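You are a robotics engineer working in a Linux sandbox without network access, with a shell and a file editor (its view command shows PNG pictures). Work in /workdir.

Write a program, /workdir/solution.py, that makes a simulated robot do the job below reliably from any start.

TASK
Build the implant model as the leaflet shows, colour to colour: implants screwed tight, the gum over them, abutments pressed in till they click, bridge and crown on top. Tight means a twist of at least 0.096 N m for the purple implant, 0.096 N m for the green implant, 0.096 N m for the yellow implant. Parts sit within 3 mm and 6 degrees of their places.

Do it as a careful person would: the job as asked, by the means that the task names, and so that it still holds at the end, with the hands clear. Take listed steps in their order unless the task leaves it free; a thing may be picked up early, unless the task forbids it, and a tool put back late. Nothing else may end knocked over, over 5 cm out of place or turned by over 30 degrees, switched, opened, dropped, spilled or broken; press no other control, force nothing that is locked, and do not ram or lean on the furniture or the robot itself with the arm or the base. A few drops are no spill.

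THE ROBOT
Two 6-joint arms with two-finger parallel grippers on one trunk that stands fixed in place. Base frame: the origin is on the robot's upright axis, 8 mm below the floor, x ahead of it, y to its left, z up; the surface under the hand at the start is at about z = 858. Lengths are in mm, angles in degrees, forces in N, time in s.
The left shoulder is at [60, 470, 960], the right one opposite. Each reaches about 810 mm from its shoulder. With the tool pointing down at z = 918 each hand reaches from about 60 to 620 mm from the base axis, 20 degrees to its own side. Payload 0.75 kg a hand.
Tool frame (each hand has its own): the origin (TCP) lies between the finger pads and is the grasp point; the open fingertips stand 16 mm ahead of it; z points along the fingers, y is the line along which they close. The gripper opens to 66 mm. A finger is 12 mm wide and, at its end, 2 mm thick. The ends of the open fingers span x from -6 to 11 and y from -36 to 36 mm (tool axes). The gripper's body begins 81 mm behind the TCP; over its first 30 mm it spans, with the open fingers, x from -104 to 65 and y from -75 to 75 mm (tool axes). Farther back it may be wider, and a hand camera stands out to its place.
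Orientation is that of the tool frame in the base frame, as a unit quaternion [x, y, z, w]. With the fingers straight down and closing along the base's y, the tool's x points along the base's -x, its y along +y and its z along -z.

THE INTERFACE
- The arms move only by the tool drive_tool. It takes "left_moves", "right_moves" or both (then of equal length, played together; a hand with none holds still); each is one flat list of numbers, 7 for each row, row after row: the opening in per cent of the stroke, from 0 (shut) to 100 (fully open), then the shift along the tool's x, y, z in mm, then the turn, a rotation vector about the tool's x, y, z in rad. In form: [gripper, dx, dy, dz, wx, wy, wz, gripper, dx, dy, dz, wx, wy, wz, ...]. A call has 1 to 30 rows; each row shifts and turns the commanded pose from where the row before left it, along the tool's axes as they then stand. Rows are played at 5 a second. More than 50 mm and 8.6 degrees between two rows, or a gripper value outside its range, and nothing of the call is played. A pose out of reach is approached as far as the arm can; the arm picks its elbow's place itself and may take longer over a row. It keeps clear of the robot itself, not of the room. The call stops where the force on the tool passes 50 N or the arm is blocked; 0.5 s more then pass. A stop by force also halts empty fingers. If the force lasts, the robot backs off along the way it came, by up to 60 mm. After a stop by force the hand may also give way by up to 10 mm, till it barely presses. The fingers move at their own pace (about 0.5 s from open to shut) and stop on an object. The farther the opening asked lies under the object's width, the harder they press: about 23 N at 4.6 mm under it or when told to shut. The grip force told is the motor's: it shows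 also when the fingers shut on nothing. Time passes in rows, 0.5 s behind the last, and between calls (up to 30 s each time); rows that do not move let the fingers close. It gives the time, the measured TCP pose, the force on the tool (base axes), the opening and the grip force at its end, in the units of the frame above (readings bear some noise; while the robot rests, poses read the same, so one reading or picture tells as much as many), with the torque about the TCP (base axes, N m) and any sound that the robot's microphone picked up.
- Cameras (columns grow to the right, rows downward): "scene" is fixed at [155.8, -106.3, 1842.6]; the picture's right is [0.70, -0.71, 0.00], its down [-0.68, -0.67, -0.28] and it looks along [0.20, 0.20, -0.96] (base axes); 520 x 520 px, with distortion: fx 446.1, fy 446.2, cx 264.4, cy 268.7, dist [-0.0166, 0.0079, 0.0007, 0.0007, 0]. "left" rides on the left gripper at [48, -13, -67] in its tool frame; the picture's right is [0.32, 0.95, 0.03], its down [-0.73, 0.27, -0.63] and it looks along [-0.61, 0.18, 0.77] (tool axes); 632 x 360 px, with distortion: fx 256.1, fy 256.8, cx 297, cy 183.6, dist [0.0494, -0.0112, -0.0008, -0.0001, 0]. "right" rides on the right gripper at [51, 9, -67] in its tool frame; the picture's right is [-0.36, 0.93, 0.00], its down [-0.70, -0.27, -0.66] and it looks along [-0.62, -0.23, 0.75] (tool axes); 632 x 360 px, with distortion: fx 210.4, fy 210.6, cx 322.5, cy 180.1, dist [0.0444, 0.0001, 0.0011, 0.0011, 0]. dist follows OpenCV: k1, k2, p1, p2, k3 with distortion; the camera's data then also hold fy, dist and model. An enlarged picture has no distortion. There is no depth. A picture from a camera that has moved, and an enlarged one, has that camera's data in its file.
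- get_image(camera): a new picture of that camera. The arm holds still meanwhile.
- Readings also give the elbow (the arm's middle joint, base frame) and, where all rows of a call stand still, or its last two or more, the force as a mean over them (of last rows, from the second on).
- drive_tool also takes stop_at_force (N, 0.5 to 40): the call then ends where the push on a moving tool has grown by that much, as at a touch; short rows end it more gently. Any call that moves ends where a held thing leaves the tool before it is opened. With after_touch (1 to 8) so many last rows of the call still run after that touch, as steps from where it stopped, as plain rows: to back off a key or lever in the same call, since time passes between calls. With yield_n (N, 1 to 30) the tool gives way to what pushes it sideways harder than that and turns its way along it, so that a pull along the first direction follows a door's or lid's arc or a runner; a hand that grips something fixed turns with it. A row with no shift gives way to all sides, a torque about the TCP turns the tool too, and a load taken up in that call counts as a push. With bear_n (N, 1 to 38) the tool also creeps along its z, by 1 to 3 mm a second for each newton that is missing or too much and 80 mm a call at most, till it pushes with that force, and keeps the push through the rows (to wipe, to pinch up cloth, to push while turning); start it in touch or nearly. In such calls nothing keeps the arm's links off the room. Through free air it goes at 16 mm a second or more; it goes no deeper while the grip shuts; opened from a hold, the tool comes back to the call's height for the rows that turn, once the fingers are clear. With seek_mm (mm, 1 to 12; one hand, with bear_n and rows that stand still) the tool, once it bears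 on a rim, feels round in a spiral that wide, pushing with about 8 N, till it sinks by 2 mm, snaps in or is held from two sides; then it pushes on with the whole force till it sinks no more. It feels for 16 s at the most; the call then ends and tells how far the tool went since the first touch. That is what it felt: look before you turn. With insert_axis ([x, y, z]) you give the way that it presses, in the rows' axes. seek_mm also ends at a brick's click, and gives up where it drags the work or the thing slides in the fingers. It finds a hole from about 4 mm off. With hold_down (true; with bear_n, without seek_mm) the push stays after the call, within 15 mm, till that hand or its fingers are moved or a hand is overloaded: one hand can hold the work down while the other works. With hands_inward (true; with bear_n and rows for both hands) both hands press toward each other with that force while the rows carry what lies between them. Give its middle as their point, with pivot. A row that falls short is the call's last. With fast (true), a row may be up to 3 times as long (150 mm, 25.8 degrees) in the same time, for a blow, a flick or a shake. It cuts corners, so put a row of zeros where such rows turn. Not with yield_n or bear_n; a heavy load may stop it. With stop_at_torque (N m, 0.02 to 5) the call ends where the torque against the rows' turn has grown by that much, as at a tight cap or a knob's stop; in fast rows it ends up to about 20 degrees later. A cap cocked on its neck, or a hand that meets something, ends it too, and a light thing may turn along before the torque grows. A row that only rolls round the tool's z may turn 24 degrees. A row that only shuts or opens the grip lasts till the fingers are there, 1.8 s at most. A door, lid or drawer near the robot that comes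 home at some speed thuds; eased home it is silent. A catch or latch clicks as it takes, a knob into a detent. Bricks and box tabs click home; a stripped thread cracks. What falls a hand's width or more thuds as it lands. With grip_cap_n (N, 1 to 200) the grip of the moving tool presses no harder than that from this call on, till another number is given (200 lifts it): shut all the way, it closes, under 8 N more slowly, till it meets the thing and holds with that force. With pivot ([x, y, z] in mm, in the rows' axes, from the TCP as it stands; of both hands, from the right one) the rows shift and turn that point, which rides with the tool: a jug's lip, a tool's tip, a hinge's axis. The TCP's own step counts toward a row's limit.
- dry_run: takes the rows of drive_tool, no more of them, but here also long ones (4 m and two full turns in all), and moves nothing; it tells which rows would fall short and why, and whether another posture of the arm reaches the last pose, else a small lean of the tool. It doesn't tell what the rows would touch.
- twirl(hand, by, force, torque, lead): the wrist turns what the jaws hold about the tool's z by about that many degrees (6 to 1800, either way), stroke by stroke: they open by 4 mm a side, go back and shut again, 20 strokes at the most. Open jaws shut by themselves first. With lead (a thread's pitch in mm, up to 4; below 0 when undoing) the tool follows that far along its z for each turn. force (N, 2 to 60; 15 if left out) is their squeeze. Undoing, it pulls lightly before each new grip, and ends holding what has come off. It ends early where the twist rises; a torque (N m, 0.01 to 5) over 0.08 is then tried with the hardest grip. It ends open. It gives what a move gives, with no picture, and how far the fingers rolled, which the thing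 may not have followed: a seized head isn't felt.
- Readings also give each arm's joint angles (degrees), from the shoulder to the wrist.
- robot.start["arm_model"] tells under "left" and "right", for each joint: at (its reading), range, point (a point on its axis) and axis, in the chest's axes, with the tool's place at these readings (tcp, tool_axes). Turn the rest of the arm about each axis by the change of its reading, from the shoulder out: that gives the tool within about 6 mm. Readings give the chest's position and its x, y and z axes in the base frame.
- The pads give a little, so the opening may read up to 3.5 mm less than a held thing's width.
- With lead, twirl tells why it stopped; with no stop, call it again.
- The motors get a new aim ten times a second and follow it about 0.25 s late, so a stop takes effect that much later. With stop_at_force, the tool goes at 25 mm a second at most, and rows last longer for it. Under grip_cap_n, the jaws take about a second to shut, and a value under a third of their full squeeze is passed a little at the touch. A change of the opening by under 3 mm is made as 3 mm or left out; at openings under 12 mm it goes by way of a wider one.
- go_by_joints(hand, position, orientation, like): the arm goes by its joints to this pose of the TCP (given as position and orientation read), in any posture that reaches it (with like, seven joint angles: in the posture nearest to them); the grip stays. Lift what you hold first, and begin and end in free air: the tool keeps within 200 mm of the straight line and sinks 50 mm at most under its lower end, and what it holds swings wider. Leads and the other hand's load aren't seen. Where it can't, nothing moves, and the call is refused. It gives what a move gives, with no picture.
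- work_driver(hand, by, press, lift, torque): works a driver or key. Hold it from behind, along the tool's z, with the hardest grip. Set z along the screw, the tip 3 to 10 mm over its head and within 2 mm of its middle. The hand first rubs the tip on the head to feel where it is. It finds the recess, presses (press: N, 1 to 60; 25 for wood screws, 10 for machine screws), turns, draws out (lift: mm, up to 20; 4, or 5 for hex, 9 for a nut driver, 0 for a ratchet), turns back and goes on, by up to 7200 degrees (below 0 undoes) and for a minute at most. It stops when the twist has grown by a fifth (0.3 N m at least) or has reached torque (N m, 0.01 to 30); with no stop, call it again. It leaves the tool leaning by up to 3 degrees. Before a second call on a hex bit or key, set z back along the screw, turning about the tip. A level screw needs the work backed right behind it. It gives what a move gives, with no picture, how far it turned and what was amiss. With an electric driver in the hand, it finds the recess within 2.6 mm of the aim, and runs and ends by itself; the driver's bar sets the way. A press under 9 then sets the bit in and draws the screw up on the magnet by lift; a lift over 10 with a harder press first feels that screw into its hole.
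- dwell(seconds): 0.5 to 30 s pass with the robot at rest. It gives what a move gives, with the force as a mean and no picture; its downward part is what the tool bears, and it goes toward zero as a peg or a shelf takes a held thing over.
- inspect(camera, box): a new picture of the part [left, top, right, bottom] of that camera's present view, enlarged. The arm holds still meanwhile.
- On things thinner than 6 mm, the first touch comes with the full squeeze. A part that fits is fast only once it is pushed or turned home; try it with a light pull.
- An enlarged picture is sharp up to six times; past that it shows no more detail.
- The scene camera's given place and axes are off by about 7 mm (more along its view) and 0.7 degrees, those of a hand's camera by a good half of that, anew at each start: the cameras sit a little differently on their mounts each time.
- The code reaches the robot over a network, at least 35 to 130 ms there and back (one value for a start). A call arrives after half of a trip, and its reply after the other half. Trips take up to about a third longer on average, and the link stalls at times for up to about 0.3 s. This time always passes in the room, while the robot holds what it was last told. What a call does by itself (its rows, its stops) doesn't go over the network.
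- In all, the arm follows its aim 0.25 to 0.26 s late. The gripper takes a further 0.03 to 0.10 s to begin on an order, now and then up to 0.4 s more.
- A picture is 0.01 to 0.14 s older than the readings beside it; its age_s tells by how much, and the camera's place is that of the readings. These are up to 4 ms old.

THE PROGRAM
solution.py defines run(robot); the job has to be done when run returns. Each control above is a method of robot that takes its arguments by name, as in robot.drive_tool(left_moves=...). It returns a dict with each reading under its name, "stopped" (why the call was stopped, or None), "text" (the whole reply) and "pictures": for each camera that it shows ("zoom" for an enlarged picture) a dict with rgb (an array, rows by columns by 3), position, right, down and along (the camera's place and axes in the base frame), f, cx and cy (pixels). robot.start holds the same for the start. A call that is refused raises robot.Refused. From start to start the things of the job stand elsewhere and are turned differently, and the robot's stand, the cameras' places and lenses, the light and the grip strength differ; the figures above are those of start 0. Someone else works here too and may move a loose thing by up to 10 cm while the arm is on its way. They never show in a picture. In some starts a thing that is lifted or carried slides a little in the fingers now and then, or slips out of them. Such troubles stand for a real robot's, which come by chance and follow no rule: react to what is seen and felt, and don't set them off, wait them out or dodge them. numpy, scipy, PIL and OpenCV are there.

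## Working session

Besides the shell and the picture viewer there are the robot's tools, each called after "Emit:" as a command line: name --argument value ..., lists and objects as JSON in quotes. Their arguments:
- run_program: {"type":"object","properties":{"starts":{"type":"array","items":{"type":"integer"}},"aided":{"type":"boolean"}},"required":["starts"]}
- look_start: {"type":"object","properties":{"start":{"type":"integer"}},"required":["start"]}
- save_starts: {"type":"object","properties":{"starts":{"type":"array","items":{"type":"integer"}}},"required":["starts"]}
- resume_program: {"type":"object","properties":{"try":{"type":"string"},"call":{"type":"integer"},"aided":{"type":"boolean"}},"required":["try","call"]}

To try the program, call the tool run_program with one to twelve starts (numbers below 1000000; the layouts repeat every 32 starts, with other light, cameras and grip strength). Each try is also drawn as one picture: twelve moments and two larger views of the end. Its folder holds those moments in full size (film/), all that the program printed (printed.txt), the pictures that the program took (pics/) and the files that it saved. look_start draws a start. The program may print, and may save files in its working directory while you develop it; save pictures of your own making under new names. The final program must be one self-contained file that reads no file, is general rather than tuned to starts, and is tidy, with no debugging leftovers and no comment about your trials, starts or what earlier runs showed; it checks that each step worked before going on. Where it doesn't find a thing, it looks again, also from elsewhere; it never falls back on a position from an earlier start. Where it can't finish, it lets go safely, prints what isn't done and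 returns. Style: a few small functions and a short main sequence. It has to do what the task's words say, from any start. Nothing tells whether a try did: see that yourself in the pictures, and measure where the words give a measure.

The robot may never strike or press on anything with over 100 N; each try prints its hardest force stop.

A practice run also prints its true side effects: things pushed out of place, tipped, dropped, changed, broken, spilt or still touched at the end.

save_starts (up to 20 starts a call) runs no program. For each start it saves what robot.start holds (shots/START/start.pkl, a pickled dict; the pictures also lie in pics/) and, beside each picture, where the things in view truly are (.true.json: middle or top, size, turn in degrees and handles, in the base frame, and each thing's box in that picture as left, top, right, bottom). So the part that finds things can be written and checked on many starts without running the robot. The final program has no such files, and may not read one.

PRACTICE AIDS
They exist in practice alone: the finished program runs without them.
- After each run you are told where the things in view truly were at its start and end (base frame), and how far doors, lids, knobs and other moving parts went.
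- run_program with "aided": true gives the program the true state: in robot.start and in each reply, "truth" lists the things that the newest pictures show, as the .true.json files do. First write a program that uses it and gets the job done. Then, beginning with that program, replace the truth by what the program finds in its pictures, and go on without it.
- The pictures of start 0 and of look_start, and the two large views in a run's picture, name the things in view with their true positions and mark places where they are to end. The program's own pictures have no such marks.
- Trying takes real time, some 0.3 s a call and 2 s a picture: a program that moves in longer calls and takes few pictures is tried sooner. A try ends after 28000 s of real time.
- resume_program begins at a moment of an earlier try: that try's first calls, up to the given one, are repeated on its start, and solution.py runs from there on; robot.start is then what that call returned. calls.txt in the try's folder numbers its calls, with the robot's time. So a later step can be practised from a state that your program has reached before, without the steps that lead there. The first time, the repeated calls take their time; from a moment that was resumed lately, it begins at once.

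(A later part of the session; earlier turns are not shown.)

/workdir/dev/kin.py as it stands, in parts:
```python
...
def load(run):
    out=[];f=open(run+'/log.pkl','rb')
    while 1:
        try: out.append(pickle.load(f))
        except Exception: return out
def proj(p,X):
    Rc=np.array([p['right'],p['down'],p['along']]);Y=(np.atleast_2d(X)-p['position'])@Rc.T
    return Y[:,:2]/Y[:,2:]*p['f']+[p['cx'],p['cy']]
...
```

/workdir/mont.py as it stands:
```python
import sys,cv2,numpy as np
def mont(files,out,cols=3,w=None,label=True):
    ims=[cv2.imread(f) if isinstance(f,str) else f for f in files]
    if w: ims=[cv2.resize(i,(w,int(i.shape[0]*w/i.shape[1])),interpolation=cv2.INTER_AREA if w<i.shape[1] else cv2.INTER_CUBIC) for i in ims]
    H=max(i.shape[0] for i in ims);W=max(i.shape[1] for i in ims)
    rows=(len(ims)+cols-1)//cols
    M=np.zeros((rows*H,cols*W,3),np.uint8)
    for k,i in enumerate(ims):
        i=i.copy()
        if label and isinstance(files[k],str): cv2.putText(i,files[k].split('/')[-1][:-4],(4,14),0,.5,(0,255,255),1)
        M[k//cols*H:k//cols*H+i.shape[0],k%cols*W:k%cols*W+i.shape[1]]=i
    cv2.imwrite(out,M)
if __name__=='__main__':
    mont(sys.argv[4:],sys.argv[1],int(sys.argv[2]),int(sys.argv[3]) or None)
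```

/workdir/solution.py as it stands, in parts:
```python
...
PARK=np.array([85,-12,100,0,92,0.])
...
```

Emit:
run_program --starts '[6,8,12,19,20]' --aided true

```text
start 6: the program ran to its end; ended at 80 s after 92 calls; force stops 0; side effects: none; picture: runs/008_start6/film.png
truly, at the start (base frame, mm): gum mask middle [401.0, -402.0, 850.0], turned -24.0 degrees; single crown middle [530.0, 107.0, 859.0], turned 94.0 degrees; dental bridge middle [486.0, 244.0, 859.0], turned -126.0 degrees; purple implant middle [400.0, 3.0, 853.0], turned -83.0 degrees; green implant middle [554.0, -245.0, 854.0], turned 162.0 degrees; yellow implant middle [436.0, 135.0, 853.0], turned -22.0 degrees; green abutment middle [328.0, -246.0, 852.0], turned -145.0 degrees; yellow abutment middle [405.0, -325.0, 858.0], turned 159.0 degrees; purple abutment middle [518.0, -145.0, 852.0], turned -180.0 degrees; abutment stand middle [426.0, -292.0, 853.0], turned -92.0 degrees; implant stand middle [493.0, 29.0, 861.0], turned -112.0 degrees; jawbone model middle [439.0, -130.0, 871.0], turned -100.0 degrees; end lamp lower arm middle [691.0, -288.0, 1120.0], turned to 0.0 degrees (shut -30.0, open 30.0); end lamp swivel middle [657.0, -304.0, 888.0], turned to 0.0 degrees (shut -70.0, open 70.0); implant model leaflet middle [712.0, -13.0, 972.0], turned -94.0 degrees
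truly, at the end (base frame, mm): gum mask middle [401.0, -402.0, 850.0], turned -24.0 degrees; single crown middle [530.0, 107.0, 859.0], turned 94.0 degrees; dental bridge middle [486.0, 244.0, 859.0], turned -126.0 degrees; purple implant middle [400.0, 3.0, 853.0], turned -83.0 degrees; green implant middle [554.0, -245.0, 854.0], turned 162.0 degrees; yellow implant middle [436.0, 135.0, 853.0], turned -22.0 degrees; green abutment middle [328.0, -246.0, 852.0], turned -145.0 degrees; yellow abutment middle [405.0, -325.0, 858.0], turned 159.0 degrees; purple abutment middle [518.0, -145.0, 852.0], turned -180.0 degrees; implant stand middle [493.0, 29.0, 861.0], turned -112.0 degrees; implant model leaflet middle [712.0, -13.0, 972.0], turned -94.0 degrees; jawbone model middle [439.0, -130.0, 871.0], turned -100.0 degrees; abutment stand middle [426.0, -292.0, 853.0], turned -92.0 degrees
truly, parts that move: end lamp lower arm turns from -30 (shut) to 30 (open) degrees: 0 at the start, 0 to 0 on the way, 0 at the end; end lamp swivel turns from -70 (shut) to 70 (open) degrees: 0 at the start, 0 to 0 on the way, 0 at the end; syringe screw plunger turns from 0 (shut) to 360 (open) degrees: 0 at the start, 0 to 0 on the way, 0 at the end; syringe screw plunger turns from 0 (shut) to 360 (open) degrees: 0 at the start, 0 to 0 on the way, 0 at the end; teaching lamp swivel turns from -70 (shut) to 70 (open) degrees: -0 at the start, -0 to -0 on the way, -0 at the end; teaching lamp lower arm turns from -30 (shut) to 30 (open) degrees: 0 at the start, 0 to 0 on the way, 0 at the end

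start 8: the program ran to its end; ended at 74 s after 86 calls; force stops 0; side effects: none; picture: runs/008_start8/film.png
truly, at the start (base frame, mm): gum mask middle [597.0, -315.0, 849.0], turned -170.0 degrees; single crown middle [467.0, 213.0, 858.0], turned -25.0 degrees; dental bridge middle [561.0, 291.0, 858.0], turned -71.0 degrees; purple implant middle [406.0, 238.0, 852.0], turned 157.0 degrees; green implant middle [404.0, -19.0, 852.0], turned 168.0 degrees; yellow implant middle [425.0, -80.0, 852.0], turned 9.0 degrees; green abutment middle [633.0, -241.0, 851.0], turned -130.0 degrees; yellow abutment middle [628.0, -59.0, 851.0], turned 46.0 degrees; purple abutment middle [464.0, -211.0, 851.0], turned -5.0 degrees; implant stand middle [486.0, 84.0, 859.0], turned -87.0 degrees; jawbone model middle [498.0, -85.0, 870.0], turned -84.0 degrees; abutment stand middle [534.0, -248.0, 851.0], turned -82.0 degrees
truly, at the end (base frame, mm): gum mask middle [597.0, -315.0, 849.0], turned -170.0 degrees; single crown middle [467.0, 213.0, 858.0], turned -25.0 degrees; dental bridge middle [561.0, 291.0, 858.0], turned -71.0 degrees; purple implant middle [406.0, 238.0, 852.0], turned 157.0 degrees; green implant middle [404.0, -19.0, 852.0], turned 168.0 degrees; yellow implant middle [425.0, -80.0, 852.0], turned 9.0 degrees; green abutment middle [633.0, -241.0, 851.0], turned -130.0 degrees; yellow abutment middle [628.0, -59.0, 851.0], turned 46.0 degrees; purple abutment middle [464.0, -211.0, 851.0], turned -5.0 degrees; implant stand middle [486.0, 84.0, 859.0], turned -87.0 degrees; jawbone model middle [498.0, -85.0, 870.0], turned -84.0 degrees; implant model leaflet middle [745.0, 104.0, 964.0], turned -75.0 degrees
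truly, parts that move: syringe screw plunger turns from 0 (shut) to 360 (open) degrees: 0 at the start, 0 to 0 on the way, 0 at the end; syringe screw plunger turns from 0 (shut) to 360 (open) degrees: 0 at the start, 0 to 0 on the way, 0 at the end; syringe screw plunger turns from 0 (shut) to 360 (open) degrees: 0 at the start, 0 to 0 on the way, 0 at the end; teaching lamp swivel turns from -70 (shut) to 70 (open) degrees: -0 at the start, -0 to -0 on the way, -0 at the end; syringe screw plunger turns from 0 (shut) to 360 (open) degrees: -0 at the start, -0 to -0 on the way, -0 at the end; syringe screw plunger turns from 0 (shut) to 360 (open) degrees: 0 at the start, 0 to 0 on the way, 0 at the end; teaching lamp lower arm turns from -30 (shut) to 30 (open) degrees: 0 at the start, 0 to 0 on the way, 0 at the end; syringe screw plunger turns from 0 (shut) to 360 (open) degrees: 0 at the start, 0 to 0 on the way, 0 at the end

start 12: the program ran to its end; ended at 87 s after 92 calls; force stops 0; side effects: none; picture: runs/008_start12/film.png
truly, at the start (base frame, mm): gum mask middle [434.0, -254.0, 852.0], turned -12.0 degrees; single crown middle [390.0, 350.0, 861.0], turned -116.0 degrees; dental bridge middle [470.0, 235.0, 861.0], turned 176.0 degrees; purple implant middle [364.0, 277.0, 855.0], turned 85.0 degrees; green implant middle [511.0, 347.0, 856.0], turned -69.0 degrees; yellow implant middle [355.0, 136.0, 855.0], turned -150.0 degrees; green abutment middle [561.0, -237.0, 854.0], turned -69.0 degrees; yellow abutment middle [534.0, -214.0, 855.0], turned -144.0 degrees; purple abutment middle [523.0, -52.0, 854.0], turned -93.0 degrees; jawbone model middle [424.0, -15.0, 873.0], turned -93.0 degrees; implant stand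 middle [454.0, 164.0, 862.0], turned -97.0 degrees; abutment stand middle [434.0, -175.0, 855.0], turned -90.0 degrees
truly, at the end (base frame, mm): gum mask middle [434.0, -254.0, 852.0], turned -12.0 degrees; single crown middle [390.0, 350.0, 861.0], turned -116.0 degrees; dental bridge middle [470.0, 235.0, 861.0], turned 176.0 degrees; purple implant middle [364.0, 277.0, 855.0], turned 85.0 degrees; green implant middle [511.0, 347.0, 856.0], turned -69.0 degrees; yellow implant middle [355.0, 136.0, 855.0], turned -150.0 degrees; green abutment middle [561.0, -237.0, 854.0], turned -69.0 degrees; yellow abutment middle [534.0, -214.0, 855.0], turned -144.0 degrees; purple abutment middle [523.0, -52.0, 854.0], turned -93.0 degrees; implant stand middle [454.0, 164.0, 862.0], turned -97.0 degrees; jawbone model middle [424.0, -15.0, 873.0], turned -93.0 degrees; implant model leaflet middle [700.0, 91.0, 970.0], turned -91.0 degrees; end lamp lower arm middle [695.0, -122.0, 1122.0], turned to 0.0 degrees (shut -30.0, open 30.0); abutment stand middle [434.0, -175.0, 855.0], turned -90.0 degrees
truly, parts that move: teaching lamp swivel turns from -70 (shut) to 70 (open) degrees: -0 at the start, -0 to -0 on the way, -0 at the end; syringe screw plunger turns from 0 (shut) to 360 (open) degrees: 0 at the start, 0 to 0 on the way, 0 at the end; syringe screw plunger turns from 0 (shut) to 360 (open) degrees: 0 at the start, 0 to 0 on the way, 0 at the end; syringe screw plunger turns from 0 (shut) to 360 (open) degrees: 0 at the start, 0 to 0 on the way, 0 at the end; syringe screw plunger turns from 0 (shut) to 360 (open) degrees: 0 at the start, 0 to 0 on the way, 0 at the end; end lamp swivel turns from -70 (shut) to 70 (open) degrees: 0 at the start, 0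 to 0 on the way, 0 at the end; teaching lamp lower arm turns from -30 (shut) to 30 (open) degrees: 0 at the start, 0 to 0 on the way, 0 at the end; syringe screw plunger turns from 0 (shut) to 360 (open) degrees: 0 at the start, 0 to 0 on the way, 0 at the end

start 19: the program ran to its end; ended at 73 s after 87 calls; force stops 0; side effects: none; picture: runs/008_start19/film.png
truly, at the start (base frame, mm): gum mask middle [438.0, -301.0, 855.0], turned 18.0 degrees; single crown middle [433.0, 378.0, 864.0], turned -140.0 degrees; dental bridge middle [440.0, 245.0, 864.0], turned -141.0 degrees; purple implant middle [307.0, 293.0, 858.0], turned -121.0 degrees; green implant middle [529.0, 54.0, 858.0], turned 88.0 degrees; yellow implant middle [352.0, 372.0, 858.0], turned -133.0 degrees; green abutment middle [421.0, -309.0, 868.0], turned -170.0 degrees; yellow abutment middle [626.0, -115.0, 857.0], turned 87.0 degrees; purple abutment middle [569.0, -281.0, 862.0], turned -114.0 degrees; jawbone model middle [420.0, -27.0, 875.0], turned -85.0 degrees; implant stand middle [414.0, 145.0, 865.0], turned -101.0 degrees; abutment stand middle [460.0, -185.0, 857.0], turned -81.0 degrees; end lamp lower arm middle [706.0, -98.0, 1125.0], turned to 0.0 degrees (shut -30.0, open 30.0); implant model leaflet middle [653.0, 193.0, 971.0], turned -82.0 degrees; end lamp swivel middle [678.0, -124.0, 894.0], turned to 0.0 degrees (shut -70.0, open 70.0)
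truly, at the end (base frame, mm): gum mask middle [438.0, -301.0, 855.0], turned 18.0 degrees; single crown middle [433.0, 378.0, 864.0], turned -140.0 degrees; dental bridge middle [440.0, 245.0, 864.0], turned -141.0 degrees; purple implant middle [307.0, 293.0, 858.0], turned -121.0 degrees; green implant middle [529.0, 54.0, 858.0], turned 88.0 degrees; yellow implant middle [352.0, 372.0, 858.0], turned -133.0 degrees; yellow abutment middle [626.0, -115.0, 857.0], turned 87.0 degrees; purple abutment middle [569.0, -281.0, 862.0], turned -114.0 degrees; implant stand middle [414.0, 145.0, 865.0], turned -101.0 degrees; implant model leaflet middle [653.0, 193.0, 971.0], turned -82.0 degrees; end lamp lower arm middle [706.0, -98.0, 1125.0], turned to 0.0 degrees (shut -30.0, open 30.0); jawbone model middle [420.0, -27.0, 875.0], turned -85.0 degrees; abutment stand middle [460.0, -185.0, 857.0], turned -81.0 degrees
truly, parts that move: end lamp lower arm turns from -30 (shut) to 30 (open) degrees: 0 at the start, 0 to 0 on the way, 0 at the end; end lamp swivel turns from -70 (shut) to 70 (open) degrees: 0 at the start, 0 to 0 on the way, 0 at the end; syringe screw plunger turns from 0 (shut) to 360 (open) degrees: 0 at the start, 0 to 0 on the way, 0 at the end; syringe screw plunger turns from 0 (shut) to 360 (open) degrees: 0 at the start, 0 to 0 on the way, 0 at the end; syringe screw plunger turns from 0 (shut) to 360 (open) degrees: 0 at the start, 0 to 0 on the way, 0 at the end; teaching lamp swivel turns from -70 (shut) to 70 (open) degrees: -0 at the start, -0 to -0 on the way, -0 at the end; syringe screw plunger turns from 0 (shut) to 360 (open) degrees: 0 at the start, 0 to 0 on the way, 0 at the end; teaching lamp lower arm turns from -30 (shut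) to 30 (open) degrees: 0 at the start, 0 to 0 on the way, 0 at the end

start 20: the program ran to its end; ended at 78 s after 92 calls; force stops 0; side effects: none; picture: runs/008_start20/film.png
truly, at the start (base frame, mm): gum mask middle [508.0, -283.0, 863.0], turned 11.0 degrees; single crown middle [306.0, 334.0, 872.0], turned 52.0 degrees; dental bridge middle [411.0, 238.0, 872.0], turned 7.0 degrees; purple implant middle [491.0, 86.0, 867.0], turned -59.0 degrees; green implant middle [426.0, 391.0, 867.0], turned -126.0 degrees; yellow implant middle [497.0, 37.0, 866.0], turned 120.0 degrees; green abutment middle [423.0, -230.0, 866.0], turned -52.0 degrees; yellow abutment middle [522.0, -171.0, 866.0], turned -138.0 degrees; purple abutment middle [572.0, -274.0, 870.0], turned 122.0 degrees; abutment stand middle [420.0, -191.0, 866.0], turned -87.0 degrees; implant stand middle [421.0, 133.0, 874.0], turned -87.0 degrees; jawbone model middle [419.0, -36.0, 884.0], turned -84.0 degrees; end lamp lower arm middle [705.0, -120.0, 1133.0], turned to 0.0 degrees (shut -30.0, open 30.0); end lamp swivel middle [676.0, -145.0, 902.0], turned to 0.0 degrees (shut -70.0, open 70.0); implant model leaflet middle [677.0, 106.0, 985.0], turned -95.0 degrees
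truly, at the end (base frame, mm): gum mask middle [508.0, -283.0, 863.0], turned 11.0 degrees; single crown middle [306.0, 334.0, 872.0], turned 52.0 degrees; dental bridge middle [411.0, 238.0, 872.0], turned 7.0 degrees; purple implant middle [491.0, 86.0, 867.0], turned -59.0 degrees; green implant middle [426.0, 391.0, 867.0], turned -126.0 degrees; yellow implant middle [497.0, 37.0, 866.0], turned 120.0 degrees; green abutment middle [423.0, -230.0, 866.0], turned -52.0 degrees; yellow abutment middle [522.0, -171.0, 866.0], turned -138.0 degrees; purple abutment middle [572.0, -274.0, 870.0], turned 122.0 degrees; implant stand middle [421.0, 133.0, 874.0], turned -87.0 degrees; implant model leaflet middle [677.0, 106.0, 985.0], turned -95.0 degrees; jawbone model middle [419.0, -36.0, 884.0], turned -84.0 degrees; end lamp lower arm middle [705.0, -120.0, 1133.0], turned to 0.0 degrees (shut -30.0, open 30.0); abutment stand middle [420.0, -191.0, 866.0], turned -87.0 degrees
truly, parts that move: end lamp lower arm turns from -30 (shut) to 30 (open) degrees: 0 at the start, 0 to 0 on the way, 0 at the end; end lamp swivel turns from -70 (shut) to 70 (open) degrees: 0 at the start, 0 to 0 on the way, 0 at the end; teaching lamp swivel turns from -70 (shut) to 70 (open) degrees: -0 at the start, -0 to -0 on the way, -0 at the end; syringe screw plunger turns from 0 (shut) to 360 (open) degrees: 0 at the start, 0 to 0 on the way, 0 at the end; syringe screw plunger turns from 0 (shut) to 360 (open) degrees: 0 at the start, 0 to 0 on the way, 0 at the end; syringe screw plunger turns from 0 (shut) to 360 (open) degrees: 0 at the start, 0 to 0 on the way, 0 at the end; syringe screw plunger turns from 0 (shut) to 360 (open) degrees: 0 at the start, 0 to 0 on the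 way, 0 at the end; teaching lamp lower arm turns from -30 (shut) to 30 (open) degrees: 0 at the start, 0 to 0 on the way, 0 at the end
```

```bash
cd /workdir; cat > dev/data.py <<'E'
import sys,glob,json; sys.path[:0]=['/workdir/dev','/workdir']
from kin import *
from mont import mont
def pic(f):
    p={k:(np.array(v) if isinstance(v,list) else v) for k,v in json.load(open(f[:-4]+'.json')).items()};p['rgb']=cv2.imread(f)[:,:,::-1].copy();p['file']=f;return p
def pics(run):
    "list of picture dicts with tag, n, last readings r, truth"
    run='/workdir/runs/'+run;out=[];last=None;T={}
    for e in load(run):
        if 'left_position' in e['r']: last=e['r']
        T={**T,**{t['name']:t for t in e['r'].get('truth') or []}}
        for f in sorted(glob.glob(f"{run}/pics/{e['n']:03d}_*.png")):
            p=pic(f);p.update(tag=e['tag'],n=e['n'],r=last,T=T,zoom='zoom' in f,cam=e['args'].get('camera'));out.append(p)
    return out
def bgr(p): return p['rgb'][:,:,::-1].copy()
E
python3 - <<'E'
import sys; sys.path.insert(0,'dev')
from data import *
P=pics('008_start8');Q=pics('008_start6')
mont([bgr(p) for p in Q+P if p['tag']=='gripper']+[bgr(p) for p in Q if 'leaf' in p['tag']]+[bgr(p) for p in Q if p['tag']=='scene'],'tmp/a.png',3)
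mont([bgr(p) for s in (6,8,12,19,20) for p in pics(f'008_start{s}') if p['zoom'] and ('crown' in p['tag'] or 'bridge' in p['tag'])],'tmp/b.png',5,300)
E
cat runs/008_start*/out.txt
```

```text
78.40039658546448
68.28728723526001
72.63220143318176
74.99547910690308
69.85330247879028
```

View /workdir/tmp/a.png

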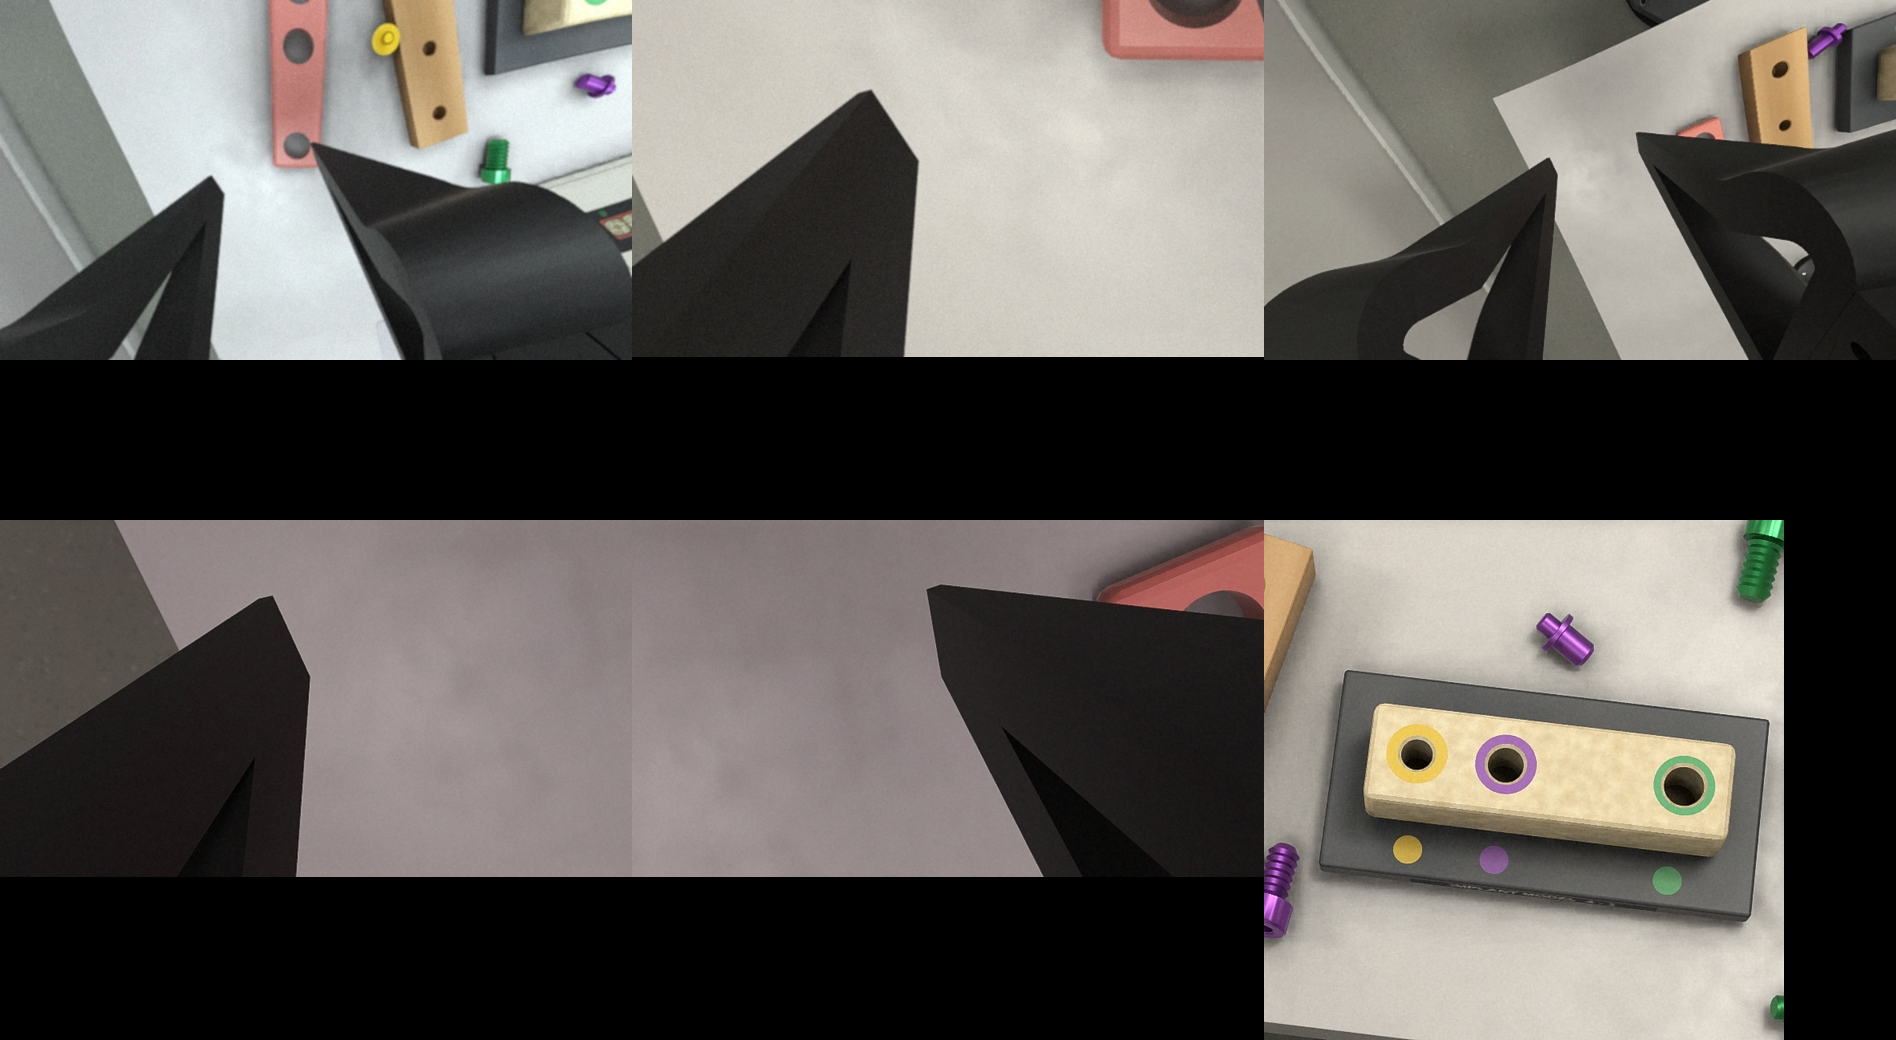

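View /workdir/tmp/b.png

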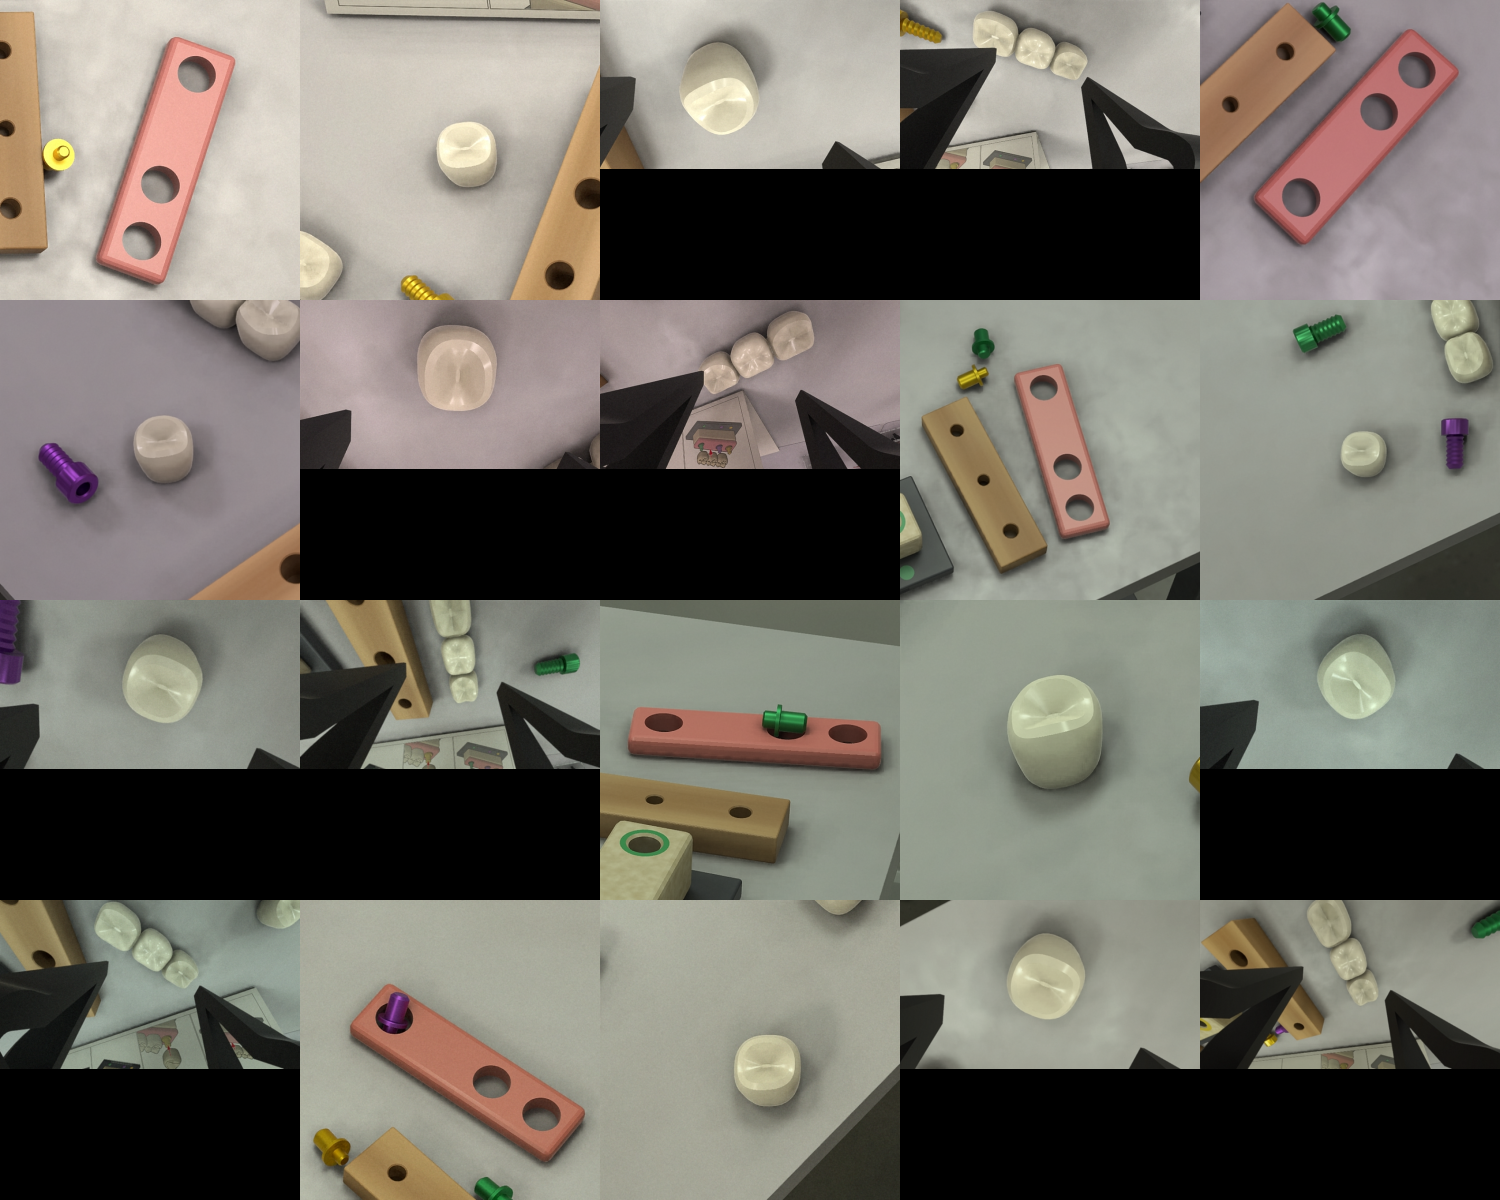

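```bash
cd /workdir; python3 - <<'E'
s=open('dev/data.py').read()
s=s.replace('''    for e in load(run):''','''    files=sorted([f for f in glob.glob(run+'/pics/*.png') if not f.split('/')[-1].startswith('000_')],key=lambda f:int(f.split('/')[-1].split('_')[0]))
    for e in load(run):''').replace('''sorted(glob.glob(f"{run}/pics/{e['n']:03d}_*.png"))''',"""([files.pop(0)] if e['name'] in('inspect','get_image') and files else [])""")
open('dev/data.py','w').write(s)
import sys; sys.path.insert(0,'dev')
from data import *
P=pics('008_start8');Q=pics('008_start6')
mont([bgr(p) for p in Q+P if p['tag']=='gripper']+[bgr(p) for p in Q if 'leaf' in p['tag']]+[bgr(p) for p in Q if p['tag']=='scene'],'tmp/a.png',3)
for p in Q+P:
    if p['tag']=='gripper':
        M=rd(p['r'],'left');print(p['f'],proj(p,[(M@[*v,1])[:3] for v in([0,0,0],[0,0,-100],[100,0,-100],[0,100,-100])]).round().tolist(),(inv(M)@[*p['position'],1])[:3])
E
```

```text
1177.1 [[297.0, 172.0], [177.0, 273.0], [201.0, 349.0], [52.0, 178.0]] [-644.02 -338.27 -302.55]
1176.7 [[296.0, 172.0], [176.0, 274.0], [305.0, 373.0], [200.0, 349.0]] [ 339.11 -645.37 -300.44]
1243.4 [[383.0, 283.0], [219.0, 235.0], [212.0, 320.0], [254.0, 105.0]] [-683.81 -452.29  -32.62]
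1243.4 [[385.0, 279.0], [220.0, 233.0], [182.0, 376.0], [216.0, 318.0]] [ 451.64 -684.71  -24.26]
```

View /workdir/tmp/a.png

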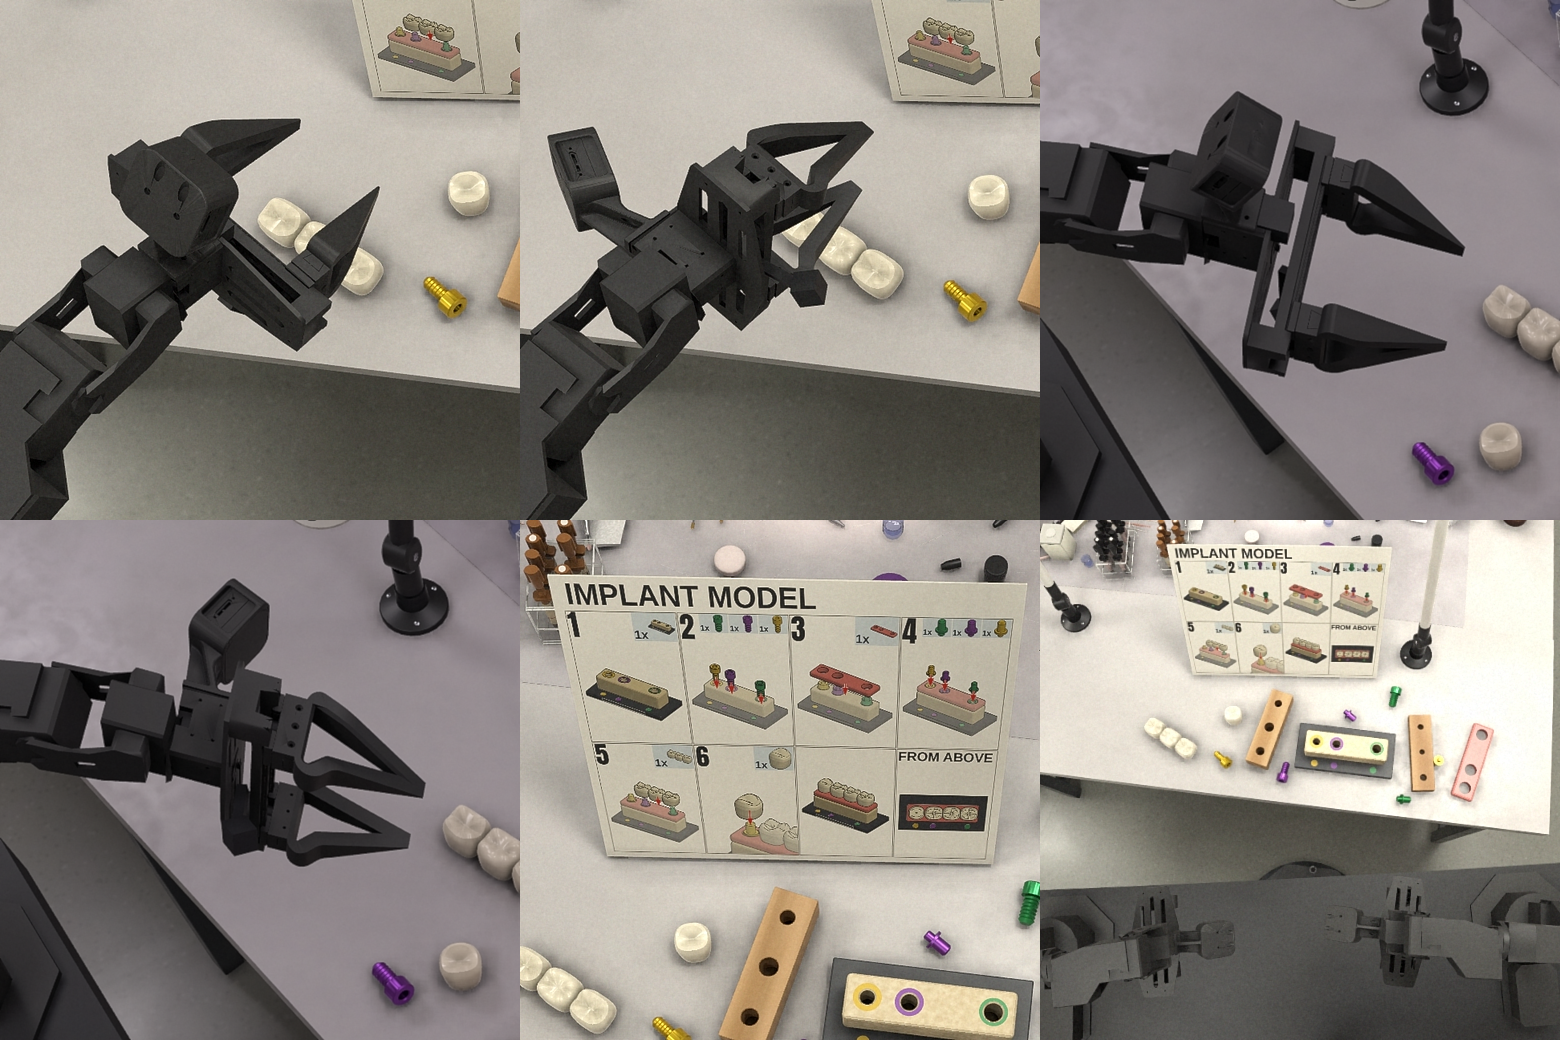

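```bash
cd /workdir; python3 - <<'E'
import sys; sys.path.insert(0,'dev')
from data import *
ims=[]
def feats(rgb):
    r,g,b=cv2.split(cv2.GaussianBlur(rgb.astype(np.float32),(0,0),1))
    return [(g-np.maximum(r,b))/(g+15),(b-g)/(b+15),(g-b)/(g+15)]
for s in (6,8,12,19,20):
    for p in pics(f'008_start{s}'):
        if p['zoom'] and p['tag'].split()[-1] in('implant','abutment') and 'yellow' in p['tag']:
            a=p['rgb'] if p['cam']=='scene' else p['rgb'][:,138:495]
            f=feats(a)[2];ims+=[cv2.resize(a[:,:,::-1],(220,220)),cv2.resize(cv2.applyColorMap(np.uint8(np.clip(f,0,1)*255),cv2.COLORMAP_JET),(220,220))]
for s in (6,8,12,19,20):
    for p in pics(f'008_start{s}'):
        if p['zoom'] and p['tag']=='left single crown' or p['tag']=='scene dental bridge' and s<12:
            a=p['rgb'] if p['cam']=='scene' else p['rgb'][:,138:495]
            r,g,b=cv2.split(cv2.GaussianBlur(a.astype(np.float32),(0,0),1));f=(r+g-2*b)/(r+g+30);f=(f-np.median(f))*4+.2
            ims+=[cv2.resize(a[:,:,::-1],(220,220)),cv2.resize(cv2.applyColorMap(np.uint8(np.clip(f,0,1)*255),cv2.COLORMAP_JET),(220,220))]
mont(ims,'tmp/a.png',8)
E
```

```text
(no output)
```

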